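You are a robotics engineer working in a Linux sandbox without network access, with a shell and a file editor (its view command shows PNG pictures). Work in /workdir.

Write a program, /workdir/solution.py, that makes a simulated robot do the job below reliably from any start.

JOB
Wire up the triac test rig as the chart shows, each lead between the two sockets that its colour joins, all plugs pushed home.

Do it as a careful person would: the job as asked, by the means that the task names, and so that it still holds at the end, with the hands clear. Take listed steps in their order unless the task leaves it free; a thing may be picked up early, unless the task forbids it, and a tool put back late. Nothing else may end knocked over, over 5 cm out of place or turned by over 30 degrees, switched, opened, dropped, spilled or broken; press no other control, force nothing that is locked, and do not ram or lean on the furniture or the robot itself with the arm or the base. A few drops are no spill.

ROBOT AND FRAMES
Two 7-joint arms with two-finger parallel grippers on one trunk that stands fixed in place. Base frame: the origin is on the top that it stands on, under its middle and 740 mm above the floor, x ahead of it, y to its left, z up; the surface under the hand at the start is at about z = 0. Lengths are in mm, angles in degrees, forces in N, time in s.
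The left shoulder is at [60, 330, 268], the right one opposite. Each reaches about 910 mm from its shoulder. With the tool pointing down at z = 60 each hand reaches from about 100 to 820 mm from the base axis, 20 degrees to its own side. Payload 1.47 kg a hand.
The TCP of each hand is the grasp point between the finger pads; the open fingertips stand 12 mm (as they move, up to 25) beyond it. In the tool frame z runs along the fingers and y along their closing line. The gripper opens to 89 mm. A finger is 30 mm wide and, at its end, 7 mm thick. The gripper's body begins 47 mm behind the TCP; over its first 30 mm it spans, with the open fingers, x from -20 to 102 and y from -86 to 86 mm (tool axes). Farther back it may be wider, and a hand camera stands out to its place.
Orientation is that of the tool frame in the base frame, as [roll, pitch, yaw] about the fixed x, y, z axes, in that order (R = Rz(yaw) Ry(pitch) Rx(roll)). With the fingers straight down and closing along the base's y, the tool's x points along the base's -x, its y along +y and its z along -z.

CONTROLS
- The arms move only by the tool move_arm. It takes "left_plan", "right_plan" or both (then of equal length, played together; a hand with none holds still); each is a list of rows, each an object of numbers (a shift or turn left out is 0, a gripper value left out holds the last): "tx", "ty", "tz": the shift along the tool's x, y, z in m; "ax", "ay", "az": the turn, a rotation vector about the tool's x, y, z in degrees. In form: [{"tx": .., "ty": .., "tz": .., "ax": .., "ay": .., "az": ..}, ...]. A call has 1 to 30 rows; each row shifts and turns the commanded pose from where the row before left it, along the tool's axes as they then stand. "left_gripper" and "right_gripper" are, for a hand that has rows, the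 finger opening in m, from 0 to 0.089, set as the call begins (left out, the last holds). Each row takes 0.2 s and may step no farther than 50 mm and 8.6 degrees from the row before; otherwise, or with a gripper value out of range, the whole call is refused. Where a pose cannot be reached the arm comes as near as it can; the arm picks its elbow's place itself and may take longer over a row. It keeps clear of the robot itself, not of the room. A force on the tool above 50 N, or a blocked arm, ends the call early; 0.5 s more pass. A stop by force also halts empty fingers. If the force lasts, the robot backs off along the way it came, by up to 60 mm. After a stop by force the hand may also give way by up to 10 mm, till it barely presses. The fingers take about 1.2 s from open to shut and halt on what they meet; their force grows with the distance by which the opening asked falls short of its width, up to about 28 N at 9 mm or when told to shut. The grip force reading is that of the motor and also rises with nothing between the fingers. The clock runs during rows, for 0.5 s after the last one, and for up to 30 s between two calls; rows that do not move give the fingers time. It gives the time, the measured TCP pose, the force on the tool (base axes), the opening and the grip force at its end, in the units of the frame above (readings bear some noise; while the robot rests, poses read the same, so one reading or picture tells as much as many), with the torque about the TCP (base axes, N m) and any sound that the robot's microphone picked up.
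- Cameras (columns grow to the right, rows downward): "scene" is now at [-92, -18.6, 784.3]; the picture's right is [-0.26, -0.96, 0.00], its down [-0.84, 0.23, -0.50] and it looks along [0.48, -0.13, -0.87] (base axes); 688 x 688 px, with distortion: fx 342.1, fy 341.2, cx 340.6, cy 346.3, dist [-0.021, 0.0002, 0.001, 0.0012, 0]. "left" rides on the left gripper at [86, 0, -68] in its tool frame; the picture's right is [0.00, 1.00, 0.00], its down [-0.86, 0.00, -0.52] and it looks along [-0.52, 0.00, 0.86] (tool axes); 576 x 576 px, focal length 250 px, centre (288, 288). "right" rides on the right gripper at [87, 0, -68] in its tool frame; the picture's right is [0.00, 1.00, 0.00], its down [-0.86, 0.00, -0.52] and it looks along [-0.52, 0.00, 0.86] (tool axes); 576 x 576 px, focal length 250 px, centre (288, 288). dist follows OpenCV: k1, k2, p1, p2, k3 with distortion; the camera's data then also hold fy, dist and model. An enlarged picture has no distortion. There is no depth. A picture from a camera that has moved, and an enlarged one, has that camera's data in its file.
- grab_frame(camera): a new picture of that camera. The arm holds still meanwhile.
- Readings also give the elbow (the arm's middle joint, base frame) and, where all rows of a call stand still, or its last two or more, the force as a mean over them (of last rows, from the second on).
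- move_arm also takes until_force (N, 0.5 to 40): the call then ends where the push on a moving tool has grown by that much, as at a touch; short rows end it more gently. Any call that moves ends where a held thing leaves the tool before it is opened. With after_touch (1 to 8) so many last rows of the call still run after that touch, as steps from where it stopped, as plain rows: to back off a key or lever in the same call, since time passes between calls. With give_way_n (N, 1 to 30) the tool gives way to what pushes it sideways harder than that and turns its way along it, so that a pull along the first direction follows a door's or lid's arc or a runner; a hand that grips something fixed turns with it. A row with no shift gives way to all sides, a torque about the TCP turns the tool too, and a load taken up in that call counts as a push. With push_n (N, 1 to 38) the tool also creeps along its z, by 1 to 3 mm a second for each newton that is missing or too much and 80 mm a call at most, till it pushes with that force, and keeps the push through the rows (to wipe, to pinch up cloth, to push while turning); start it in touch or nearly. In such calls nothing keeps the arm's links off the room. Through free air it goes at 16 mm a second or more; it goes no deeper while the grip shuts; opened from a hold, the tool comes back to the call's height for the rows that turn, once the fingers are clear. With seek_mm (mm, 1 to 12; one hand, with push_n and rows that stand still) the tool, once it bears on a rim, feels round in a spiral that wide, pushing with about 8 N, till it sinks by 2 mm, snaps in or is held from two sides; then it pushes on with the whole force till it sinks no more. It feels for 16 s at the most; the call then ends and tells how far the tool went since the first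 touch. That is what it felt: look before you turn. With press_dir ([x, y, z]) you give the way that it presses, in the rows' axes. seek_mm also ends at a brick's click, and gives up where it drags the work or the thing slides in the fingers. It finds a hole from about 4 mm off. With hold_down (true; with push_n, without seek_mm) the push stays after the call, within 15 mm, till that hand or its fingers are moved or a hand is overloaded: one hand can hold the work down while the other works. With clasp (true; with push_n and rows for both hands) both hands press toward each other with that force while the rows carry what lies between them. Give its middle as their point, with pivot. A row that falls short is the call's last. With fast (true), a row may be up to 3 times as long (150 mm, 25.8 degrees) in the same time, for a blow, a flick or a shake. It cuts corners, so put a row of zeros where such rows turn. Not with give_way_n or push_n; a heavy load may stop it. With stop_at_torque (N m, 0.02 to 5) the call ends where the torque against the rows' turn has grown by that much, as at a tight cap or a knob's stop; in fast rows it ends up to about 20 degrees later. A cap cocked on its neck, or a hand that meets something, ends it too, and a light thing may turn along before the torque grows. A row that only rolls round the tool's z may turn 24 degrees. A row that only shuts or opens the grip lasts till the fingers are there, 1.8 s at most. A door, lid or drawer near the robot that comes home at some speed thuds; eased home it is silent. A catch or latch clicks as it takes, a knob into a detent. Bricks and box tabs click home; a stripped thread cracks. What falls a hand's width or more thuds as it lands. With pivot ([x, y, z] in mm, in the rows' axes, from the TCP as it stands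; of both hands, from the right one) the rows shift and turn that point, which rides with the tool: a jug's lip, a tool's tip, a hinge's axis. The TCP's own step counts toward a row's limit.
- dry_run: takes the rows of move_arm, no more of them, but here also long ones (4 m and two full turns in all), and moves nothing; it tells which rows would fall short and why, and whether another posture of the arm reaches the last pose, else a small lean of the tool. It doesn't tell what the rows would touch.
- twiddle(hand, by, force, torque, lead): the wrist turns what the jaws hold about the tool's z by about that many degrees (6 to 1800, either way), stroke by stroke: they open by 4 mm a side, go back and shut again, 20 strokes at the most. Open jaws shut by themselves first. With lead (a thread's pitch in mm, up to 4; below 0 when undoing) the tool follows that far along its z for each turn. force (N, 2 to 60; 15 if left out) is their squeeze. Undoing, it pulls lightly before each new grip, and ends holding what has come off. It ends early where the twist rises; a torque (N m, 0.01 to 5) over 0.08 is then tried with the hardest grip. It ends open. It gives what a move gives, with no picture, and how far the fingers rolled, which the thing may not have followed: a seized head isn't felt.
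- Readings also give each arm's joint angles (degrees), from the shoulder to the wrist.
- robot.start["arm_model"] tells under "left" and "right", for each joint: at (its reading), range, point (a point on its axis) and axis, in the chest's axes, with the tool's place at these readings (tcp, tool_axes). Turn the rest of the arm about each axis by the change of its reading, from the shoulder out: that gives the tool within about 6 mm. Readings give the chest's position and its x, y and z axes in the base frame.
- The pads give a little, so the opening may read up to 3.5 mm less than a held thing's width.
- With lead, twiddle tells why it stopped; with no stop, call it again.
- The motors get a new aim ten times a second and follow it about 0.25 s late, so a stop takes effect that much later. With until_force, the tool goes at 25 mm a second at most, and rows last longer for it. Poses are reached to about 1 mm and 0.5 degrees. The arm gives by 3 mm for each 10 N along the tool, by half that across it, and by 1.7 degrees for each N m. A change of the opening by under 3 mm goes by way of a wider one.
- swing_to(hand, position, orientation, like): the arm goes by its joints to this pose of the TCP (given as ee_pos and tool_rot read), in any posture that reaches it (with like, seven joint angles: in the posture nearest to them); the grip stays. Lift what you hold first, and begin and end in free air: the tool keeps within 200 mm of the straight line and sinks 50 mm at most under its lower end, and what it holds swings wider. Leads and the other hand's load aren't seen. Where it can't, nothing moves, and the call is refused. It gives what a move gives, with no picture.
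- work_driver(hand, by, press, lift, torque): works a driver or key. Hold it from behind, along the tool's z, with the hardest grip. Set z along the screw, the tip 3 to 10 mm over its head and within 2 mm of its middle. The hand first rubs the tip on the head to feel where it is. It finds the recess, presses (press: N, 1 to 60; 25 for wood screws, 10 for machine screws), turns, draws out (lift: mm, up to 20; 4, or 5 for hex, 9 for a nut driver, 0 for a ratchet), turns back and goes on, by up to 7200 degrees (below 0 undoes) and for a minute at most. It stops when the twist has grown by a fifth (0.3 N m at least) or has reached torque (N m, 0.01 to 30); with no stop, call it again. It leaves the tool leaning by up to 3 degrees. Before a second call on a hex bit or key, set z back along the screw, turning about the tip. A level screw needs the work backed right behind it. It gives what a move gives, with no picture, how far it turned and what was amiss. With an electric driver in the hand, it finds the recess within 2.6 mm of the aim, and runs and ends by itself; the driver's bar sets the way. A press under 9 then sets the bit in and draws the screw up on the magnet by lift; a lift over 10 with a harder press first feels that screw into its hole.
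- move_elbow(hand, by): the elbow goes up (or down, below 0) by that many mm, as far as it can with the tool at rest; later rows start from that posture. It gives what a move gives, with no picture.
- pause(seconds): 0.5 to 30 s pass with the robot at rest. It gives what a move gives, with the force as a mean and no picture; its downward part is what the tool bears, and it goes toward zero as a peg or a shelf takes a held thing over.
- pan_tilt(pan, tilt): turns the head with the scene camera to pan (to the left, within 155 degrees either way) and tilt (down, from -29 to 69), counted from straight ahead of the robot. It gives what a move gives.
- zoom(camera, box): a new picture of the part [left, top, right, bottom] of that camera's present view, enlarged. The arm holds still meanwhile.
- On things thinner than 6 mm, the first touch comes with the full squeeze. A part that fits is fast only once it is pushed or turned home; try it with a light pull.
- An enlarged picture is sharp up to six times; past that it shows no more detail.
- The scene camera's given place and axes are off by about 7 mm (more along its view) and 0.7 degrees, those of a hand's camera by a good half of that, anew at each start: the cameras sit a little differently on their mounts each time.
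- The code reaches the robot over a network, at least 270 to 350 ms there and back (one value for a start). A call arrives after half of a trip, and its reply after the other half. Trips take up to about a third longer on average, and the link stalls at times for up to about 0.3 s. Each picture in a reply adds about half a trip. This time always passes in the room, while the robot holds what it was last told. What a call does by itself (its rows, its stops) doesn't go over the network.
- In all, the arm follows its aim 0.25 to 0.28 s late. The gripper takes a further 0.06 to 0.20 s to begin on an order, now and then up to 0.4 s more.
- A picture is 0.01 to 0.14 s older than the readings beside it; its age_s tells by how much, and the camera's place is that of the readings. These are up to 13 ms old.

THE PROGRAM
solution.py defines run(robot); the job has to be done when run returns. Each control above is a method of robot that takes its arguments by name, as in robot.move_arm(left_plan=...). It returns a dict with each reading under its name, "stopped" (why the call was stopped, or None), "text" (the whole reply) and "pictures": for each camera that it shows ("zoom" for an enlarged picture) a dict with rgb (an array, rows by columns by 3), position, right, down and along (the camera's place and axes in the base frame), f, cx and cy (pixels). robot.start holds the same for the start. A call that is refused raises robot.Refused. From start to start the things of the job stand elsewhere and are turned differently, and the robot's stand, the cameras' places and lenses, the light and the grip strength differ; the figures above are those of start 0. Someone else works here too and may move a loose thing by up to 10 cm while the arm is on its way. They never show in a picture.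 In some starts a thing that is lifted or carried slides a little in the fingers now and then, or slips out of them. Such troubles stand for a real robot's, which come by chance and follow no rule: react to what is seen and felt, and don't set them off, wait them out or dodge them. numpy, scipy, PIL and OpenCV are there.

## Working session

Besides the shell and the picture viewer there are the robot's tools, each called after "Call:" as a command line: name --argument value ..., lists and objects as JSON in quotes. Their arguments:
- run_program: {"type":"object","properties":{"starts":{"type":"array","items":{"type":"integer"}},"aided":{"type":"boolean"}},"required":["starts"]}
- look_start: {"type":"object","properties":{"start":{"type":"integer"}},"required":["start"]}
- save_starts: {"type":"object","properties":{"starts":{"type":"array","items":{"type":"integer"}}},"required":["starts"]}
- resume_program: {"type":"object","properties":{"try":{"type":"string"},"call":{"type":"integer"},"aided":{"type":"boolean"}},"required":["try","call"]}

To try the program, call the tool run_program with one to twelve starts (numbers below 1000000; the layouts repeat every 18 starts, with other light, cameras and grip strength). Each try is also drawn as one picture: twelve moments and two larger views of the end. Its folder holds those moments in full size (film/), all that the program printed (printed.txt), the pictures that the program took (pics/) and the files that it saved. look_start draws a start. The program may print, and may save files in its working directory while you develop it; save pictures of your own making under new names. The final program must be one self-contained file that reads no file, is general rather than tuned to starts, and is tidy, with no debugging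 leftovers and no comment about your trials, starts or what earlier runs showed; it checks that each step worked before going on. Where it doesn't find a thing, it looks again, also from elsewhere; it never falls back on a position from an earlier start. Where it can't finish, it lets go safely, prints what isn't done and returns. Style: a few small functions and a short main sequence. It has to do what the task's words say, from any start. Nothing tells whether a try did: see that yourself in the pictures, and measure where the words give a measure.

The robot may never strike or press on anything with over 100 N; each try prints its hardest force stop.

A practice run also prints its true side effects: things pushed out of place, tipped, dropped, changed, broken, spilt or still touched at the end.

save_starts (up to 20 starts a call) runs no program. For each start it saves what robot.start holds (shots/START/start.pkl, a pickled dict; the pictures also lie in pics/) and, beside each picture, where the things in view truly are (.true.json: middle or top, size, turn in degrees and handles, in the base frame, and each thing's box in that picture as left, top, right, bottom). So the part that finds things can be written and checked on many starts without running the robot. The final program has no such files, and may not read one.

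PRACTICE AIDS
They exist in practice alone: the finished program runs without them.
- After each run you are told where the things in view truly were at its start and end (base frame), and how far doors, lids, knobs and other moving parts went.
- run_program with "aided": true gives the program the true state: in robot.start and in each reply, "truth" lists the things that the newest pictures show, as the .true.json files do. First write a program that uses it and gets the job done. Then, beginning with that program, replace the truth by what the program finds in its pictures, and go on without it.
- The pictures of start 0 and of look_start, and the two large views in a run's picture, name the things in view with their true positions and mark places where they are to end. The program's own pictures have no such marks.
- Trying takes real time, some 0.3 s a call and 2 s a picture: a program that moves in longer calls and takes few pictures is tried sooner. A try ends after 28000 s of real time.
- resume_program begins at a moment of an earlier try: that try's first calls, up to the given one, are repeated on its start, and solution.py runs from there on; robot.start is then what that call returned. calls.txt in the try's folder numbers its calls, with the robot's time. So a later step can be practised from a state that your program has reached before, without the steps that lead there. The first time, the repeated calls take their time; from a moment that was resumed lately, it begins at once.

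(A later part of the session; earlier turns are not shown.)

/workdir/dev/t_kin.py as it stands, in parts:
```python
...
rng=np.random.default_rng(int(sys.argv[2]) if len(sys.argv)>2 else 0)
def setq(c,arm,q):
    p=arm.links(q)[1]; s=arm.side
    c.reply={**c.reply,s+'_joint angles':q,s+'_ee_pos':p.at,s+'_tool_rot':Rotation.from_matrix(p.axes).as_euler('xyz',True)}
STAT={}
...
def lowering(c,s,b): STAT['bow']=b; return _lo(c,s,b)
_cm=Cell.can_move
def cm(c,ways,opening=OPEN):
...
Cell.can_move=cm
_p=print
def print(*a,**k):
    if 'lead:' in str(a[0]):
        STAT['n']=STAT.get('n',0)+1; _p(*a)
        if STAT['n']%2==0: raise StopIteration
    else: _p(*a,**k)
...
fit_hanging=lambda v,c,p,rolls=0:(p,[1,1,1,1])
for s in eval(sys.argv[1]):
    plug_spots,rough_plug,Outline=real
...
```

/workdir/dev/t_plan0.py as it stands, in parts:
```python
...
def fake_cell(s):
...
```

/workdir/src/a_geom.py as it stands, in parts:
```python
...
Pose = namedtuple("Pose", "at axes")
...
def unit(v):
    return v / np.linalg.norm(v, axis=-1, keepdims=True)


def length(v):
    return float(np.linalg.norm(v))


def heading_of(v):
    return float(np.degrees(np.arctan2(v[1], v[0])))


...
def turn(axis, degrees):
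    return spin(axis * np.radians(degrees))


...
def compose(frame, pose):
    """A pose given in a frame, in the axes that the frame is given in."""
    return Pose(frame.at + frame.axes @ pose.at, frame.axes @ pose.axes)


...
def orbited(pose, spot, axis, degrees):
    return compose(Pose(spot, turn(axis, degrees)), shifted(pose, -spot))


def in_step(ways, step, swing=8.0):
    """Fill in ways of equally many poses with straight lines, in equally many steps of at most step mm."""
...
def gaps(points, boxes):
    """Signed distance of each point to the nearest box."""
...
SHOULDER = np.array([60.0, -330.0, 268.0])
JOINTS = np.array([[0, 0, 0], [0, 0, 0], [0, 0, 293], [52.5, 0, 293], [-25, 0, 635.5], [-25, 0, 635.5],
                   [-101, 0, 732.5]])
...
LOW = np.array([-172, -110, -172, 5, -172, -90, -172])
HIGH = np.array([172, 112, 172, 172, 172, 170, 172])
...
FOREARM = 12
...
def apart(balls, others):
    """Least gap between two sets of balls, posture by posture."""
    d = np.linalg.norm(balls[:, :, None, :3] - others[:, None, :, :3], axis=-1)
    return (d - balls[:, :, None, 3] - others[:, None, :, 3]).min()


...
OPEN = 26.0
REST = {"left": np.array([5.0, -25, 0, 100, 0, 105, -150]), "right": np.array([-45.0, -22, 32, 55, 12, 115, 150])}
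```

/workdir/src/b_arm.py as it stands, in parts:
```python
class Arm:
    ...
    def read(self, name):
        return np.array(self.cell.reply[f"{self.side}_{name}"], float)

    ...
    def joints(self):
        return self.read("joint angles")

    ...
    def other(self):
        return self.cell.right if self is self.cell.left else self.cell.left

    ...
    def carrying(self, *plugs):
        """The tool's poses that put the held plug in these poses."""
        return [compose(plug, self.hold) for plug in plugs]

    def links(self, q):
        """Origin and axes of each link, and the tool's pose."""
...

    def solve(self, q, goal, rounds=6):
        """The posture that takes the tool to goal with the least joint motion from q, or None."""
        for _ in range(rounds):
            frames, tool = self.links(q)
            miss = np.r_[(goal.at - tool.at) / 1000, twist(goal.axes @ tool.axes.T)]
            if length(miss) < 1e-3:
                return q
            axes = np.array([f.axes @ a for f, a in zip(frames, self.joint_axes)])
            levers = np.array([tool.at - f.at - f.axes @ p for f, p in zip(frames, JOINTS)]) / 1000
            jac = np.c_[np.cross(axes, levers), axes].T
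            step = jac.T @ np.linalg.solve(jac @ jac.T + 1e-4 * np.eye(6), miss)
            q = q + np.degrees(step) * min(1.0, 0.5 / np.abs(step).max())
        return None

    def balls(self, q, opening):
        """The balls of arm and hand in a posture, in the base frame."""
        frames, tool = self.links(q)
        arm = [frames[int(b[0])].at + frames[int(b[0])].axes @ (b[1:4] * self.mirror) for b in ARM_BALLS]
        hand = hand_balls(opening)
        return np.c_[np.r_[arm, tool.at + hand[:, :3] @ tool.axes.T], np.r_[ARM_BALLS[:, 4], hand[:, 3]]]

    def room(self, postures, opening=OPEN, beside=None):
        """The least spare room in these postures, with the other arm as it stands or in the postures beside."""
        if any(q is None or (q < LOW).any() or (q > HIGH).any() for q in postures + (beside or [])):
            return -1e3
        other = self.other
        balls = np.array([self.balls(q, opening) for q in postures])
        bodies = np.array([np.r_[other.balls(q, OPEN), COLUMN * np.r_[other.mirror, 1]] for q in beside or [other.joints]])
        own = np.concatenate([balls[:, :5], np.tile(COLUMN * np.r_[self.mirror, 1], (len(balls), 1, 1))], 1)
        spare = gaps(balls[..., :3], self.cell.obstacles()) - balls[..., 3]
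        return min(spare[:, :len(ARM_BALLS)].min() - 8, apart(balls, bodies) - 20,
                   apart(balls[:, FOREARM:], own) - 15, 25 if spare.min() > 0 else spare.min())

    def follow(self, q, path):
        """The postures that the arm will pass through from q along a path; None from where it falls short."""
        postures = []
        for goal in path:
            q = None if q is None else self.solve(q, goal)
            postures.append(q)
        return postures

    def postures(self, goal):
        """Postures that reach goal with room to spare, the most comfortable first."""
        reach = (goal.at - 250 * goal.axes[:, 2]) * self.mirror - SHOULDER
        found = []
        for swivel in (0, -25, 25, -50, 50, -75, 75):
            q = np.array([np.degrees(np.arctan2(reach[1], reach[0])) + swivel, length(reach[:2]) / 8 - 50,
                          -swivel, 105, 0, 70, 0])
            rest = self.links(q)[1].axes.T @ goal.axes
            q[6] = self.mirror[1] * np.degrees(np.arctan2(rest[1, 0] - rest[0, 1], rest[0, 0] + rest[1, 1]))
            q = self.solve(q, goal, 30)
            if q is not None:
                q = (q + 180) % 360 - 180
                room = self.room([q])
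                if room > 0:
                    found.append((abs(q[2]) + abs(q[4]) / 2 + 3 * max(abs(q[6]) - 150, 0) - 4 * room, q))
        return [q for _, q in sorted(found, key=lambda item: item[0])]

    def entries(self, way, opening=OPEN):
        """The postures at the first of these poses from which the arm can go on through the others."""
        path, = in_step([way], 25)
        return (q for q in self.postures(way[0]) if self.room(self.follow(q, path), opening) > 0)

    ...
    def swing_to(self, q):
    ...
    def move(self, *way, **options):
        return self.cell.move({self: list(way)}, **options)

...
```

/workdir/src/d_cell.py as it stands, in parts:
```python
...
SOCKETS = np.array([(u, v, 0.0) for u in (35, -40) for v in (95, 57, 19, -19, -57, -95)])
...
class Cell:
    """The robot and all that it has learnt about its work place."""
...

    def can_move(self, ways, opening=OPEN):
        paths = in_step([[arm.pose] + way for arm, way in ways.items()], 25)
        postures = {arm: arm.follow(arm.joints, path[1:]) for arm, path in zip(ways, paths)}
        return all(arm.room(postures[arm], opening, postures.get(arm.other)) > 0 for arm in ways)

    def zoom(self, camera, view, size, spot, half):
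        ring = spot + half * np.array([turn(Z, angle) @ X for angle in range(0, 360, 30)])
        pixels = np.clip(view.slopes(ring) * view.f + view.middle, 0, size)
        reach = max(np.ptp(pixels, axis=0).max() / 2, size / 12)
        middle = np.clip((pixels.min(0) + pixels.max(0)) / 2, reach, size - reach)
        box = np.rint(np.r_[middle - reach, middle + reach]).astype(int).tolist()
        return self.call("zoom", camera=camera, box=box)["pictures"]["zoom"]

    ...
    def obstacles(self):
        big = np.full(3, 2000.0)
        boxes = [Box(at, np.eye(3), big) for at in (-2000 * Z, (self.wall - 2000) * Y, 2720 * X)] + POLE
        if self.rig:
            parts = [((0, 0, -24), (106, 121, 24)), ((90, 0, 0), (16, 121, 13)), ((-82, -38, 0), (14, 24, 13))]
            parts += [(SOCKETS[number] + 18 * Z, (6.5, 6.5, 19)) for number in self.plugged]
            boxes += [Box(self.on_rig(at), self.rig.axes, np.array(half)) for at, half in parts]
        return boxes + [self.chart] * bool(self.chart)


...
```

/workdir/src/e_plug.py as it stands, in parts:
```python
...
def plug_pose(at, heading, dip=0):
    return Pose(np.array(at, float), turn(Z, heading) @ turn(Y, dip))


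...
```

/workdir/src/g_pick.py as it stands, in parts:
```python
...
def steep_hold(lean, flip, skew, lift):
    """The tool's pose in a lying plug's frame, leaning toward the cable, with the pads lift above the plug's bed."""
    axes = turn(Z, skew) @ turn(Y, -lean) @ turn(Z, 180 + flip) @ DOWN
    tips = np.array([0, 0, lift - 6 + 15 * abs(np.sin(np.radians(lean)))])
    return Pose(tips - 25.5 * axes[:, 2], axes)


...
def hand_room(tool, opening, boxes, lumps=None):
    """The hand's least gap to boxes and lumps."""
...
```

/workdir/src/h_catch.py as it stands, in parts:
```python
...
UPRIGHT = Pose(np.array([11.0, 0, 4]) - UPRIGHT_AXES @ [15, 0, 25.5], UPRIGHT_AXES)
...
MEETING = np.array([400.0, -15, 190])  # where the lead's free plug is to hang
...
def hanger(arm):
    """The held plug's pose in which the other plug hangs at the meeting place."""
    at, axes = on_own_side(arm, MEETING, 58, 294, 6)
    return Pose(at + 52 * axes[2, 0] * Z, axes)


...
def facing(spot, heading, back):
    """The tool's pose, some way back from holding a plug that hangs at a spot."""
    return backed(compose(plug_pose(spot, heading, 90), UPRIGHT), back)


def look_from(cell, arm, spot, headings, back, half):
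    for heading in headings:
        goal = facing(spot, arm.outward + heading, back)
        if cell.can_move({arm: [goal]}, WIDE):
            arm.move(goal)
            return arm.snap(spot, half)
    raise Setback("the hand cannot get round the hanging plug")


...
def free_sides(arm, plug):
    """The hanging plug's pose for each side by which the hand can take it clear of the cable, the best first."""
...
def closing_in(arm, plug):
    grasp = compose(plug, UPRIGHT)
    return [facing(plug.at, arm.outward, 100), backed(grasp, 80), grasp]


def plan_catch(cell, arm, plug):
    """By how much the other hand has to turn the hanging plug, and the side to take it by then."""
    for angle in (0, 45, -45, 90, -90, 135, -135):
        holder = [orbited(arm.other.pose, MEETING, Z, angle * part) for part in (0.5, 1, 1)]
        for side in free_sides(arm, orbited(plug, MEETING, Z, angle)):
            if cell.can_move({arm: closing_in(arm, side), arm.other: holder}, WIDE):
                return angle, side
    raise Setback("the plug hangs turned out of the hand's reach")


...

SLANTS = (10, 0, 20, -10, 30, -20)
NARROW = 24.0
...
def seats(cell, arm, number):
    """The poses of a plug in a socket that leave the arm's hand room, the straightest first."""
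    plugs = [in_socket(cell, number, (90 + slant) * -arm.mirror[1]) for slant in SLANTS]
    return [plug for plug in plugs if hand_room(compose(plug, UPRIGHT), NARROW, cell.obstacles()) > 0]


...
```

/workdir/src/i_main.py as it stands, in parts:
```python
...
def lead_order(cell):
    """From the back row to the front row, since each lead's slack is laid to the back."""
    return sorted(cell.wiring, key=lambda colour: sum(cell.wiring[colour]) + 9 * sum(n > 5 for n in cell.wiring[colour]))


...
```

```bash
cd /workdir && python - <<'E'
p='/workdir/src/b_arm.py'; s=open(p).read()
a=s.index('    def postures(self, goal):'); b=s.index('    def entries(')
s=s[:a]+'''    def postures(self, goal):
        """Postures that reach goal with room to spare, the most comfortable first."""
        reach = (goal.at - 250 * goal.axes[:, 2]) * self.mirror - SHOULDER
        upright = turn(Z, heading_of(reach)) @ turn(Y, length(reach[:2]) / 8 - 50)
        found = []
        for swivel in (1, -12, 12, -24, 24, -40, 40):
            shoulder = Rotation.from_matrix(turn(unit(reach), swivel) @ upright).as_euler("ZYZ", True)
            q = np.r_[shoulder if abs(shoulder[2]) < 90 else shoulder * [1, -1, 1] + [180, 0, 180], 105, 0, 70, 0]
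            rest = self.links(q)[1].axes.T @ goal.axes
            q[6] = self.mirror[1] * np.degrees(np.arctan2(rest[1, 0] - rest[0, 1], rest[0, 0] + rest[1, 1]))
            q = self.solve(q, goal, 30)
            if q is not None:
                q = (q + 180) % 360 - 180
                room = self.room([q])
                if room > 0:
                    found.append(((abs(q[2]) + abs(q[4])) / 2 + 3 * max(abs(q[6]) - 150, 0) - 3 * room, q))
        return [q for _, q in sorted(found, key=lambda item: item[0])]

'''+s[b:]
s=s.replace("apart(balls[:, FOREARM:], own) - 15, 25 if spare.min() > 0 else spare.min())","apart(balls[:, FOREARM:], own) - 15, 35 if spare.min() > 0 else spare.min())")
open(p,'w').write(s)
E
(timeout 500 python dev/t_kin.py "[2,0,1,3,4]" 0 > /tmp/k1.txt 2>&1 &  timeout 500 python dev/t_kin.py "[9,14,15,7,11]" 1 > /tmp/k2.txt 2>&1; wait); cat /tmp/k1.txt /tmp/k2.txt | cut -c1-170
```

```text
2
   red not in the stored views
   yellow r [ 213. -380.] lean 25  open 26.0 [100, 240] bow 50
   black l [183. 141.] lean 25  open 26.0 [100, 260] bow 50
   purple r [ 274. -421.] lean 23  open 34.0 purple lead: the hands find no way to the sockets
purple lead: the hands find no way to the sockets
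[False, False] bow 0
   blue l [305. 130.] lean 0  open 26.0 [100, 260] bow 50
   green l [206.  23.] lean 0  open 26.0 [100, 270] bow 30
   t 402 {'hand_over': 228, 'plug_in': 238}
0
   red r [ 199. -314.] lean 25 flip open 26.0 turn -45 turn 45 [100, 250] bow 50
   yellow r [ 261. -430.] lean 25  open 26.0 [100, 260] bow 50
   black not in the stored views
   purple r [ 256. -476.] lean 25  open 26.0 purple lead: the hands find no way to the sockets
purple lead: the hands find no way to the sockets
[False, False] bow 0
   blue l [209.  19.] lean 0  open 26.0 [100, 260] bow 50
   green l [313.  49.] lean 0  open 26.0 turn -45 turn -45 [100, 260] bow 50
   t 449 {'hand_over': 220, 'plug_in': 234}
1
   red r [ 278. -287.] lean 25  open 26.0 turn -45 [100, 240] bow 50
   yellow r [ 170. -325.] lean 58  open 26.0 turn -45 [100, 240] bow 50
   black l [263. 208.] lean 25  open 26.0 [100, 270] bow 50
   purple r [ 268. -389.] lean 25  open 26.0 purple lead: the hands find no way to the sockets
purple lead: the hands find no way to the sockets
[False, False] bow 0
   blue l [366.  78.] lean 0  open 26.0 [100, 270] bow 30
   green not in the stored views
   t 426 {'hand_over': 225, 'plug_in': 230}
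3
   red r [ 368. -306.] lean 25 flip open 26.0 red lead: the plug hangs turned out of the hand's reach
[100, 240] bow 50
   yellow r [ 294. -362.] lean 25  open 26.0 [100, 240] bow 50
   !! room -1000 pick_up left [199. 228.  32.] [ -20.  -24.   44.  172.   44.   54. -168.]
   black l [190. 222.] lean 25  open 26.0 turn 45 [100, 270] bow 30
   purple r [ 220. -396.] lean 25  open 26.0 purple lead: the hands find no way to the sockets
purple lead: the hands find no way to the sockets
[False, False] bow 0
   blue l [211. 182.] lean 25  open 26.0 turn 45 [100, 270] bow 50
   green l [169.   7.] lean 0  open 26.0 [100, 270] bow 50
   t 517 {'hand_over': 222, 'plug_in': 234}
4
   red r [ 203. -300.] lean 23  open 34.0 [100, 260] bow 50
   yellow r [ 258. -397.] lean 25  open 26.0 [100, 260] bow 50
   black l [256. 140.] lean 0  open 26.0 [100, 260] bow 50
   purple r [ 194. -476.] lean 25  open 26.0 purple lead: the hands find no way to the sockets
purple lead: the hands find no way to the sockets
[False, False] bow 0
   blue l [166.  -2.] lean -20 flip open 26.0 [100, 260] bow 50
   green l [258.  17.] lean 0  open 26.0 [100, 260] bow 50
   t 489 {'hand_over': 235, 'plug_in': 234}
9
   red r [ 162. -364.] lean 58  open 26.0 turn 45 [100, 260] bow 50
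   yellow r [ 247. -451.] lean 25  open 26.0 turn -45 [100, 260] bow 50
   !! room -1000 pick_up left [198. 114.  28.] [  60.  -13.   -3.  172.   -2.   21. -129.]
   black l [198. 114.] lean 0  open 26.0 turn -45 [100, 260] bow 50
   purple not in the stored views
   blue not in the stored views
   green l [282.  -4.] lean 0  open 26.0 [100, 260] bow 50
   t 377 {'hand_over': 221, 'plug_in': 234}
14
   red r [ 347. -259.] lean 0  open 26.0 turn 45 [100, 240] bow 50
   yellow r [ 205. -378.] lean 25  open 26.0 [100, 250] bow 30
   black l [201. 219.] lean 25  open 26.0 [100, 260] bow 50
   purple r [ 217. -424.] lean 23  open 34.0 purple lead: the hands find no way to the sockets
purple lead: the hands find no way to the sockets
[False, False] bow 0
   blue l [161.  26.] lean -20 flip open 26.0 turn 45 [100, 260] bow 50
   green l [265.  54.] lean 0  open 26.0 [100, 260] bow 50
   t 505 {'hand_over': 223, 'plug_in': 244}
15
   red r [ 190. -391.] lean 20  open 40.0 red lead: the plug hangs turned out of the hand's reach
red lead: the plug hangs turned out of the hand's reach
[False, False] bow 50
   yellow r [ 171. -497.] lean 45  open 26.0 [100, 260] bow 50
   black l [327.  87.] lean 0  open 26.0 [100, 260] bow 50
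   purple not in the stored views
   blue l [218.  19.] lean 0  open 26.0 blue lead: the plug hangs turned out of the hand's reach
turn -90 [100, 290] bow 50
   green not in the stored views
   t 349 {'hand_over': 224, 'plug_in': 239}
7
   red r [ 259. -284.] lean 25  open 26.0 [100, 240] bow 50
   yellow r [ 184. -359.] lean 25 flip open 26.0 [100, 250] bow 30
   black l [207. 228.] lean 25  open 26.0 turn -45 [100, 250] bow 50
   purple r [ 287. -421.] lean 25  open 26.0 turn 45 purple lead: the hands find no way to the sockets
purple lead: the hands find no way to the sockets
[False, False] bow 0
   blue l [212. 127.] lean 0  open 26.0 turn -45 [100, 250] bow 50
   green l [205.  31.] lean 25  open 26.0 [100, 260] bow 30
   t 519 {'hand_over': 223, 'plug_in': 238}
11
   red not in the stored views
   yellow r [ 194. -328.] lean 25 flip open 26.0 turn 45 [100, 240] bow 50
   black l [150.  74.] lean 0  open 26.0 [100, 270] bow 50
   purple r [ 220. -377.] lean 25  open 26.0 purple lead: the hands find no way to the sockets
purple lead: the hands find no way to the sockets
[False, False] bow 0
   blue l [297. 170.] lean 0  open 26.0 [100, 270] bow 50
   green l [193. -17.] lean 0  open 26.0 [100, 270] bow 50
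   t 414 {'hand_over': 223, 'plug_in': 239}
```

```bash
cd /workdir && python - <<'E'
p='/workdir/src/i_main.py'; s=open(p).read()
s=s.replace("lambda colour: sum(cell.wiring[colour]) + 9 * sum(n > 5 for n in cell.wiring[colour])","lambda colour: SOCKETS[cell.wiring[colour]].sum(0) @ [-10, 1, 0]")
s=s.replace("From the back row to the front row, since","From the back right to the front left, since")
open(p,'w').write(s)
E
cat > dev/t_catch2.py <<'E'
# how often a hanging plug can be caught, by tilt
src=open('/workdir/dev/t_kin.py').read()
exec(src[:src.index('for s in eval(sys.argv[1])')])
for s in eval(sys.argv[1]):
    c,V=fake_cell(s); STAT.update(t=0,d={},c=c,step='x',colour='red')
    for arm in c.arms:
      for hold,nm in ((steep_hold(25,0,0,2),'steep'),(steep_hold(0,180,0,2),'flip'),(UPRIGHT,'up')):
        for a in c.arms: setq(c,a,REST[a.side]); a.hold=None
        h=arm.other; h.hold=hold; h.reach(h.carrying(*[orbited(hanger(h),MEETING,Z,g) for g in (0,30,-30)])); arm.reach([facing(MEETING,arm.outward,160)])
        arm.move(facing(MEETING,arm.outward-32,90)); R=[]
        for tilt in (3,3,3,15,15,15,30,30,30,30,50,50,50,50):
            p=plug_pose(MEETING+rng.normal(0,[14,14,5]),rng.uniform(0,360),90); p=Pose(p.at,turn(turn(Z,rng.uniform(0,360))@X,tilt)@p.axes)
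            try: R.append(plan_catch(c,arm,p)[0])
            except Setback: R.append('NO')
        _p(s,arm.side,nm,arm.joints.round(),h.joints.round(),R,flush=True)
E
(timeout 500 python dev/t_catch2.py "[2,15]" 0 > /tmp/k1.txt 2>&1 &  timeout 200 python dev/t_kin.py "[7]" 1 v 2>&1 | cut -c1-190 | awk '{k=$2 $3 $6 $9 $10; if (c[k]++<2 || $1!="no") print}' > /tmp/k2.txt ; wait); cat /tmp/k1.txt /tmp/k2.txt | cut -c1-220
```

```text
2 left steep [-0. 13. 26. 98. 28. 86. 62.] [ 21.  -2.  11.  76.   6. 103. 108.] [0, 'NO', 0, 0, 0, 0, 0, 0, 0, 0, 0, 'NO', 45, 45]
2 left flip [-0. 13. 26. 98. 28. 86. 62.] [ 22.   0.  11.  71.   6. 107. -71.] [0, 0, 0, 0, -90, 0, 0, 0, 0, 45, 45, 45, 45, 0]
2 left up [-0. 13. 26. 98. 28. 86. 62.] [ 22.  -4.  10.  83.   6.  99. 109.] [0, -45, 0, 0, 0, 0, -45, -45, 45, 0, 135, 0, 0, -45]
2 right steep [-16. -39.  36. 145.  63.  61.  95.] [ 28.   2.   8.  72.   6. 104. 112.] [0, 0, 0, 0, 0, 0, 45, 0, 45, 0, 'NO', 0, 'NO', 45]
2 right flip [-16. -39.  36. 145.  63.  61.  95.] [ 29.   4.   7.  67.   5. 107. -67.] [0, 0, 0, 0, 90, -45, 135, 45, 90, 0, -45, 135, 'NO', -45]
2 right up [-16. -39.  36. 145.  63.  61.  95.] [ 29.  -0.   7.  80.   6.  99. 112.] [0, 0, 0, 0, 45, 45, 45, 45, 45, 0, 'NO', 'NO', 45, 'NO']
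15 left steep [-0. 13. 26. 98. 28. 86. 62.] [ 21.  -2.  11.  76.   6. 103. 108.] [0, 0, 0, 0, 0, 45, 0, -45, 0, -45, 'NO', 45, -45, 0]
15 left flip [-0. 13. 26. 98. 28. 86. 62.] [ 22.   0.  11.  71.   6. 107. -71.] [0, -45, 45, 0, 0, 0, 0, 0, 0, 0, 45, 0, -135, -135]
15 left up [-0. 13. 26. 98. 28. 86. 62.] [ 22.  -4.  10.  83.   6.  99. 109.] [0, 0, 'NO', 0, 0, 0, 0, 0, 0, 0, -45, 0, 135, 90]
15 right steep [ 61. -37. -29. 150.  11.  34. 132.] [ 28.   2.   8.  72.   6. 104. 112.] [0, -45, 0, 0, 0, -45, -45, 0, 'NO', 'NO', 'NO', 'NO', 0, 'NO']
15 right flip [ 61. -37. -29. 150.  11.  34. 132.] [ 29.   4.   7.  67.   5. 107. -67.] [90, 45, 0, 0, -45, 0, 90, 0, 0, 0, 'NO', 'NO', 0, 'NO']
15 right up [ 61. -37. -29. 150.  11.  34. 132.] [ 29.  -0.   7.  80.   6.  99. 112.] [0, 0, 0, 0, 0, 0, 0, -45, 'NO', -45, 'NO', 'NO', 'NO', 'NO']
7
   !! room -1000 pick_up right [ 195. -360.   32.] [-56. -30.  57. 172.  29.  56. -26.]
   yellow r [ 184. -359.] lean 25 flip open 26.0 turn 45       no plug_in right 7 29 room -1 obst ball 7 [ 160. -421.  545.   62.] 7 other 77 [-25.   9.  31. 114.  34.  84. 101.]
      no plug_in right 7 29 room -9 obst ball 7 [ 178. -429.  535.   62.] -1 other 78 [-25.  13.  30. 111.  34.  88.  95.]
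      no plug_in right 8 29 room -3 obst ball 7 [ 158. -423.  545.   62.] 5 other 70 [-27.   9.  32. 113.  31.  86. 111.]
[100, 250] bow 30
   red r [ 259. -284.] lean 25  open 26.0       no catch right 13 17 room -10 obst ball 0 [  60. -330.  258.   66.] 94 other 10 [ 13.  44.  42.  58.  -7. 115.  78.]
      no catch left 12 17 room -4 obst ball 0 [ 60. 330. 258.  66.] 192 other 16 [  0.  -1.  36.  80.   6.  98. 112.]
turn -45       no plug_in right 8 31 room -2 obst ball 7 [ 223. -422.  513.   62.] 6 other 67 [-18.  20.  33. 102.  27.  92. 109.]
      no plug_in right 21 28 room -2 obst ball 47 [ 447. -187.   88.    7.] -2 other 92 [-20.  -4.  31. 151.  71.  37.  57.]
      no plug_in right 20 27 room -2 obst ball 47 [ 447. -187.   88.    7.] -2 other 95 [-20.  -4.  31. 151.  71.  37.  57.]
      no plug_in left 26 30 limit [-28.   9.  83. 144.  71.  -7. 103.]
      no plug_in left 26 30 limit [-28.   9.  83. 144.  71.  -7. 103.]
   !! room -4 plug_in left [443.  -7. 371.] [-5.  1. 39. 96. 18. 78. 90.]
[100, 260] bow 0
   purple r [ 287. -421.] lean 25  open 26.0       no plug_in right 10 29 room -8 obst ball 7 [ 144. -428.  548.   62.] 0 other 65 [-29.   8.  28. 116.  30.  99. 106.]
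[100, 240] bow 50
   black l [207. 228.] lean 25  open 26.0       no plug_in right 9 28 room -4 obst ball 7 [ 149. -424.  548.   62.] 4 other 128 [-32.   7.  35. 118.  33.  96. 109.]
[100, 260] bow 30
   green l [205.  31.] lean 25  open 26.0       no plug_in right 11 29 room -0 obst ball 7 [ 166. -420.  543.   62.] 8 other 33 [-27.   9.  36. 120.  35.  90. 111.]
      no plug_in left 26 28 limit [-114.   19.  168.  158.   40.    6.  129.]
      no plug_in left 26 28 limit [-114.   19.  168.  158.   40.    6.  129.]
      no plug_in left 24 28 limit [-65.   9. 129. 156.  55. -13. 128.]
      no plug_in left 24 28 limit [-65.   9. 129. 156.  55. -13. 128.]
[100, 260] bow 30
   !! room -1000 pick_up left [213. 128.  28.] [  77.  -16.  -31.  172.  -21.   23. -115.]
   blue l [212. 127.] lean 0  open 26.0       no plug_in right 21 28 room -2 obst ball 47 [ 366. -117.   88.    7.] -2 other 54 [ -8. -17.  40. 161.  89.  34.  60.]
      no plug_in right 19 26 room -2 obst ball 60 [ 349. -119.   88.    7.] -2 other 60 [-17.   0.  36. 145.  50.  51.  47.]
      no plug_in right 19 26 room -2 obst ball 60 [ 349. -119.   88.    7.] -2 other 57 [-17.   0.  36. 145.  50.  51.  47.]
blue lead: the hands find no way to the sockets
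blue lead: the hands find no way to the sockets
[False, False] bow 0
   t 507 {'hand_over': 220, 'plug_in': 234}
```

```bash
cd /workdir && python - <<'E'
p='/workdir/src/b_arm.py'; s=open(p).read()
s=s.replace('''    def solve(self, q, goal, rounds=6):''','''    def jacobian(self, frames, tool):
        axes = np.array([f.axes @ a for f, a in zip(frames, self.joint_axes)])
        levers = np.array([tool.at - f.at - f.axes @ p for f, p in zip(frames, JOINTS)]) / 1000
        return np.c_[np.cross(axes, levers), axes].T

    def solve(self, q, goal, rounds=6):''')
s=s.replace('''            axes = np.array([f.axes @ a for f, a in zip(frames, self.joint_axes)])
            levers = np.array([tool.at - f.at - f.axes @ p for f, p in zip(frames, JOINTS)]) / 1000
            jac = np.c_[np.cross(axes, levers), axes].T
''','''            jac = self.jacobian(frames, tool)
''')
s=s.replace('''        for goal in path:
            q = None if q is None else self.solve(q, goal)
            postures.append(q)
        return postures
''','''        for goal in path:
            reached = None if q is None else self.solve(q, goal)
            q = reached if reached is not None and np.abs(reached - q).max() < 22 else None
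            postures.append(q)
        return postures

    def swivels(self):
        """Chains of postures that move the elbow and leave the tool where it is, the shortest first."""
        yield [self.joints]
        idle = np.linalg.svd(self.jacobian(*self.links(self.joints)))[2][-1]
        chains = [([self.joints], 30 * idle), ([self.joints], -30 * idle)]
        for chain, step in chains:
            q = self.solve(chain[-1] + step, self.pose)
            if len(chain) < 5 and self.room([q]) > 0:
                chains.append((chain + [q], 30 * unit(q - chain[-1])))
                yield chain + [q]
''')
open(p,'w').write(s)
p='/workdir/src/d_cell.py'; s=open(p).read()
a=s.index('    def can_move('); b=s.index('    def zoom(')
s=s[:a]+'''    def make_room(self, ways, opening=OPEN):
        """Tell whether the tools can go these ways together, and move the elbows if that is what it takes."""
        chains, tracks = {}, {}
        for arm, path in zip(ways, in_step([[arm.pose] + way for arm, way in ways.items()], 25)):
            for chains[arm] in arm.swivels():
                tracks[arm] = arm.follow(chains[arm][-1], path[1:])
                if arm.room(tracks[arm], opening, tracks.get(arm.other, [REST[arm.other.side]])
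                            if arm.other in ways else None) > 0:
                    break
            else:
                return False
        return all(arm.swing_to(q) for arm in ways for q in chains[arm][1:])

'''+s[b:]
s=s.replace("parts += [(SOCKETS[number] + 18 * Z, (6.5, 6.5, 19)) for number in self.plugged]","parts += [(SOCKETS[number], half) for number in self.plugged for half in ((7, 7, 28), (3, 3, 36))]")
open(p,'w').write(s)
p='/workdir/src/h_catch.py'; s=open(p).read()
s=s.replace('can_move','make_room')
s=s.replace("{arm: closing_in(arm, side), arm.other: holder}","{arm.other: holder, arm: closing_in(arm, side)}")
s=s.replace("SLANTS = (10, 0, 20, -10, 30, -20)","SLANTS = (10, 0, 20, -10, 30, -20)")
s=s.replace("    return [plug for plug in plugs if hand_room(compose(plug, UPRIGHT), NARROW, cell.obstacles()) > 0]","    return [plug for plug in plugs if hand_room(*arm.carrying(plug), NARROW, cell.obstacles()) > 0.5][:3]")
open(p,'w').write(s)
p='/workdir/dev/t_kin.py'; s=open(p).read()
a=s.index('_cm=Cell.can_move'); b=s.index('_p=print')
s=s[:a]+'''_mr=Cell.make_room
def mr(c,ways,opening=OPEN):
    q0=[a.joints for a in c.arms]; r=_mr(c,ways,opening)
    for a,q in zip(c.arms,q0):
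        if length(a.joints-q)>1: _p('[sw %s %s %.0f]'%(STAT['step'][:4],a.side[0],length(a.joints-q)),end='')
    if not r and VERB:
        paths = in_step([[arm.pose] + way for arm, way in ways.items()], 25)
        P={arm: arm.follow(arm.joints, path[1:]) for arm, path in zip(ways, paths)}
        for a in ways:
            for i,q in enumerate(P[a]):
                o=P[a.other][i] if a.other in P else a.other.joints
                if q is None or (q<LOW).any() or (q>HIGH).any(): print('      no',STAT['step'],a.side,i,len(P[a]),'limit',P[a][i-1]); break
                if o is not None and (o>LOW).all() and (o<HIGH).all() and a.room([q],opening,[o])<=0:
                    B=a.balls(q,opening); sp=gaps(B[:,:3],c.obstacles())-B[:,3]; k=sp.argmin()
                    print('      no',STAT['step'],a.side,i,len(P[a]),'room %.0f'%a.room([q],opening,[o]),'obst ball',k,B[k].round(),'%.0f'%sp[k],'other %.0f'%apart(B[None],a.other.balls(o,OPEN)[None]),q.round()); break
    return r
VERB=len(sys.argv)>3
Cell.make_room=mr
import os
if 'M' in os.environ: MEETING[:]=eval(os.environ['M'])
'''+s[b:]
open(p,'w').write(s)
E
sed -i 's/_p(s,arm.side,nm,arm.joints.round(),h.joints.round(),R,flush=True)/_p("\\n=",s,arm.side,nm,arm.joints.round(),h.joints.round(),R,flush=True)/; s/R.append(plan_catch(c,arm,p)\[0\])/q0=[a.joints for a in c.arms]; R.append(plan_catch(c,arm,p)[0]); [setq(c,a,q) for a,q in zip(c.arms,q0)]/' dev/t_catch2.py
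(M="[400,-15,190]" timeout 550 python dev/t_catch2.py "[2,15]" 0 > /tmp/k1.txt 2>&1 &  M="[450,-15,190]" timeout 550 python dev/t_catch2.py "[2,15]" 0 > /tmp/k2.txt 2>&1 ; wait); cat /tmp/k1.txt /tmp/k2.txt | grep -v '^\[sw' | grep . | cut -c1-220
```

```text
= 2 left steep [-0. 13. 26. 98. 28. 86. 62.] [ 21.  -2.  11.  76.   6. 103. 108.] [0, 'NO', 0, 0, 0, 0, 0, 0, 0, 0, 0, 'NO', 45, 45]
= 2 left flip [-0. 13. 26. 98. 28. 86. 62.] [ 22.   0.  11.  71.   6. 107. -71.] [0, 0, 0, 0, -90, 0, 0, 0, 0, 45, 45, 45, 45, 0]
= 2 left up [-0. 13. 26. 98. 28. 86. 62.] [ 22.  -4.  10.  83.   6.  99. 109.] [0, -45, 0, 0, 0, 0, -45, -45, 45, 0, 135, 0, 0, -45]
= 2 right steep [-16. -39.  36. 145.  63.  61.  95.] [ 28.   2.   8.  72.   6. 104. 112.] [0, 0, 0, 0, 0, 0, 45, 0, 45, 0, 'NO', 0, 45, 0]
= 2 right flip [-16. -39.  36. 145.  63.  61.  95.] [ 29.   4.   7.  67.   5. 107. -67.] [0, 0, 0, 0, 90, -45, 135, 45, 90, 0, 0, 135, 135, 45]
= 2 right up [-16. -39.  36. 145.  63.  61.  95.] [ 29.  -0.   7.  80.   6.  99. 112.] [0, 0, 0, 0, 45, 45, 0, 45, 45, -45, 'NO', 'NO', 0, -45]
= 15 left steep [-0. 13. 26. 98. 28. 86. 62.] [ 21.  -2.  11.  76.   6. 103. 108.] [0, 0, 0, 0, 0, 45, 0, -45, 0, -45, 'NO', 45, -45, 0]
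= 15 left flip [-0. 13. 26. 98. 28. 86. 62.] [ 22.   0.  11.  71.   6. 107. -71.] [0, -45, 45, 0, 0, 0, 0, 0, 0, 0, 45, 0, -135, -135]
= 15 left up [-0. 13. 26. 98. 28. 86. 62.] [ 22.  -4.  10.  83.   6.  99. 109.] [0, 0, 135, 0, 0, 0, 0, 0, 45, 0, -45, 0, 135, 90]
= 15 right steep [ 61. -37. -29. 150.  11.  34. 132.] [ 28.   2.   8.  72.   6. 104. 112.] [0, -45, 0, 0, 0, 45, -45, 0, 45, 'NO', 0, 45, 0, 'NO']
= 15 right flip [ 61. -37. -29. 150.  11.  34. 132.] [ 29.   4.   7.  67.   5. 107. -67.] [90, 45, 0, 0, -45, 0, 0, 0, 0, 0, 45, 'NO', 0, 45]
= 15 right up [ 61. -37. -29. 150.  11.  34. 132.] [ 29.  -0.   7.  80.   6.  99. 112.] [0, 0, 0, 0, 0, 0, 0, -45, 'NO', -45, 45, 45, 'NO', 0]
= 2 left steep [ 9. 22. 14. 85. 28. 90. 62.] [ 24.   8.   5.  65.   5. 106. 106.] [0, 'NO', 0, 0, 0, 0, 0, 0, 0, 0, 0, 'NO', 'NO', 'NO']
= 2 left flip [ 9. 22. 14. 85. 28. 90. 62.] [ 25.  11.   5.  58.   5. 110. -73.] [0, 0, 0, 0, -90, 0, 0, 0, 0, -90, 'NO', 'NO', 'NO', 0]
= 2 left up [ 9. 22. 14. 85. 28. 90. 62.] [ 25.   5.   5.  73.   5. 100. 106.] [0, -45, 0, 0, 0, 0, -45, -45, 45, 0, 'NO', 0, 0, 0]
= 2 right steep [-45. -42.  54. 136.  72.  73.  87.] [ 28.  12.   5.  60.   5. 107. 109.] [0, 0, 0, 'NO', 0, 0, 0, 0, 45, 0, 'NO', 0, 0, 0]
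= 2 right flip [-45. -42.  54. 136.  72.  73.  87.] [ 29.  15.   5.  52.   5. 111. -70.] [0, 0, 0, 0, 90, 135, 90, 0, 45, 90, 'NO', 90, 135, 'NO']
= 2 right up [-45. -42.  54. 136.  72.  73.  87.] [ 29.   9.   5.  68.   5. 101. 110.] [0, 0, 0, 0, 45, 45, 0, 45, 0, -45, 'NO', 'NO', 0, 'NO']
= 15 left steep [ 9. 22. 14. 85. 28. 90. 62.] [ 24.   8.   5.  65.   5. 106. 106.] [0, 0, 0, 0, 0, 'NO', 0, -45, 0, -45, 'NO', 'NO', -45, 0]
= 15 left flip [ 9. 22. 14. 85. 28. 90. 62.] [ 25.  11.   5.  58.   5. 110. -73.] [0, -45, -45, 0, 0, 0, 0, 0, 0, 'NO', 'NO', 0, -90, -135]
= 15 left up [ 9. 22. 14. 85. 28. 90. 62.] [ 25.   5.   5.  73.   5. 100. 106.] [0, 0, 'NO', 0, 0, 0, 0, 0, 45, 0, -45, 0, 'NO', 'NO']
= 15 right steep [  4. -22.  19. 139.  50.  48. 100.] [ 28.  12.   5.  60.   5. 107. 109.] [0, 'NO', 0, 0, 0, 45, 'NO', 0, 45, 45, 0, 0, 0, 'NO']
= 15 right flip [  4. -22.  19. 139.  50.  48. 100.] [ 29.  15.   5.  52.   5. 111. -70.] [90, 45, 0, 0, 135, 0, 0, 0, 'NO', 0, 0, 'NO', 'NO', 45]
= 15 right up [  4. -22.  19. 139.  50.  48. 100.] [ 29.   9.   5.  68.   5. 101. 110.] [0, 0, 0, 0, 0, 0, 0, -45, 'NO', -45, 45, 0, 'NO', 0]
```

```bash
cd /workdir && cat > /tmp/p.py <<'E'
s=open('/workdir/dev/t_catch2.py').read()
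s=s.replace("except Setback: R.append('NO')","""except Setback:
                R.append('NO'); VERB=True; _p('NO',tilt,p.at,p.axes[:,0]*57,heading_of(p.axes[:,2]))
                for g in (0,45,-45,90,-90,135,-135): _p(g,[round(heading_of(x.axes[:,2])) for x in free_sides(arm,orbited(p,MEETING,Z,g))],end=' ')
                _p()
                with suppress(Setback): plan_catch(c,arm,p)
                VERB=False""")
exec(s)
E
timeout 100 python /tmp/p.py "[2]" 0 | cut -c1-200 | head -50
```

```text
NO 3 [405.1   3.3 194.7] [  1.2   2.7 -56.9] -164.3334493391685
0 [] 45 [] -45 [] 90 [16] -90 [106] 135 [61] -135 [61] 
      no x right 11 18 limit [ 30.4  33.   17.9  25.3  -6.5 127.   44.1]
      no x right 7 16 limit [ 19.7 -12.7  16.7  88.3   5.4  98.1 164.7]
      no x right 9 22 limit [ 28.1  29.7  17.5  31.1  -4.7 124.   48.7]
      no x right 7 22 limit [ 20.4 -12.   16.7  87.6   5.1  98.  165.4]
NO 50 [405.5  -9.  193.5] [-14.   41.4 -36.6] 71.90909175292231
0 [] 45 [47] -45 [] 90 [92] -90 [] 135 [27, 137] -135 [117] 
      no x left 9 16 room -18 obst ball 16 [680.  95. 376.  50.] -10 other 149 [  6.  51.  27.  57.  25. 116.  95.]
      no x right 10 17 limit [ 28.8  30.   17.9  30.6  -5.2 124.5  46.3]
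      no x right 9 22 limit [ 28.1  29.7  17.5  31.1  -4.7 124.   48.7]
      no x right 9 22 limit [ 28.1  29.7  17.5  31.1  -4.7 124.   48.7]
      no x right 7 22 limit [ 20.4 -12.   16.7  87.6   5.1  98.  165.4]
      no x left 16 22 limit [ 10.  -41.4  39.6 168.1 151.3  35.8  24.9]

= 2 left steep [-0. 13. 26. 98. 28. 86. 62.] [ 21.  -2.  11.  76.   6. 103. 108.] [0, 'NO', 0, 0, 0, 0, 0, 0, 0, 0, 0, 'NO', 45, 45]

= 2 left flip [-0. 13. 26. 98. 28. 86. 62.] [ 22.   0.  11.  71.   6. 107. -71.] [0, 0, 0, 0, -90, 0, 0, 0, 0, 45, 45, 45, 45, 0]

= 2 left up [-0. 13. 26. 98. 28. 86. 62.] [ 22.  -4.  10.  83.   6.  99. 109.] [0, -45, 0, 0, 0, 0, -45, -45, 45, 0, 135, 0, 0, -45]
NO 50 [411.9 -24.3 190.8] [-33.2 -28.3 -36.6] 93.64750455022326
0 [-21] 45 [] -45 [-66] 90 [] -90 [-111] 135 [-131] -135 [-41] 
      no x right 9 19 room -4 obst ball 16 [ 666. -109.  402.   50.] 4 other 155 [ -2.  47.  38.  64.  15. 112.  86.]
      no x right 7 15 room -7 obst ball 7 [ 239. -427.  500.   62.] 1 other 167 [-18.  24.  33.  99.  35.  94.  80.]
      no x left 8 17 limit [ 32.5  32.4  13.   26.2  -2.1 124.9  59.8]
      no x left 7 24 limit [ 30.1  -7.6  12.3  83.6   2.7  97.9 170.4]
      no x right 19 24 limit [ -3.9 -75.   90.4 155.4 165.9   3.1  66.3]
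      no x left 7 22 limit [ 30.8  26.5  12.7  36.6  -0.2 120.   64.8]
[sw x r 29][sw x r 29][sw x r 29]
= 2 right steep [-16. -39.  36. 145.  63.  61.  95.] [ 28.   2.   8.  72.   6. 104. 112.] [0, 0, 0, 0, 0, 0, 45, 0, 45, 0, 'NO', 0, 45, 0]
[sw x r 29][sw x r 29][sw x r 56]
= 2 right flip [-16. -39.  36. 145.  63.  61.  95.] [ 29.   4.   7.  67.   5. 107. -67.] [0, 0, 0, 0, 90, -45, 135, 45, 90, 0, 0, 135, 135, 45]
[sw x r 29]NO 50 [397.1 -23.1 192.7] [-39.2 -19.3 -36.6] -9.069168174882227
0 [] 45 [] -45 [-54] 90 [] -90 [-99] 135 [-125] -135 [-35] 
      no x right 7 16 room -3 obst ball 7 [ 217. -423.  517.   62.] 5 other 141 [-18.  19.  32. 106.  41.  91.  67.]
      no x left 12 17 limit [ 35.2  34.4  14.9  28.   -5.4 123.1  36.6]
      no x right 11 17 room -4 obst ball 7 [ 148. -424.  548.   62.] 4 other 188 [-23.   8.  23. 135.  70.  86.  54.]
      no x left 7 23 limit [ 30.   -8.7  12.5  89.3   2.9  93.3 170.2]
      no x left 12 22 limit [ 35.4  33.   15.9  30.3  -6.2 122.5  31.1]
NO 50 [384.7  -9.9 192.2] [ 22.6 -37.4 -36.6] 52.385323192657054
0 [] 45 [] -45 [] 90 [-106] -90 [-38] 135 [-61] -135 [-83] 
      no x left 7 19 limit [ 29.4  -9.4  12.1  90.    3.4  93.3 166.8]
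      no x right 12 19 limit [ -5.1 -47.9  27.1 171.1 106.8  55.5  41.6]
      no x left 14 19 limit [ 36.1  36.4  14.8  24.3  -6.1 124.8  35.2]
      no x right 11 19 room -15 obst ball 16 [677. -94. 385.  50.] -7 other 108 [ -0.  52.  39.  58.  16. 114.  95.]
      no x left 7 22 limit [ 30.   -8.7  12.5  89.3   2.9  93.3 170.2]
      no x left 12 22 limit [ 35.4  33.   15.9  30.3  -6.2 122.5  31.1]
[sw x r 29][sw x r 29]
= 2 right up [-16. -39.  36. 145.  63.  61.  95.] [ 29.  -0.   7.  80.   6.  99. 112.] [0, 0, 0, 0, 45, 45, 0, 45, 45, -45, 'NO', 'NO', 0, -45]
```

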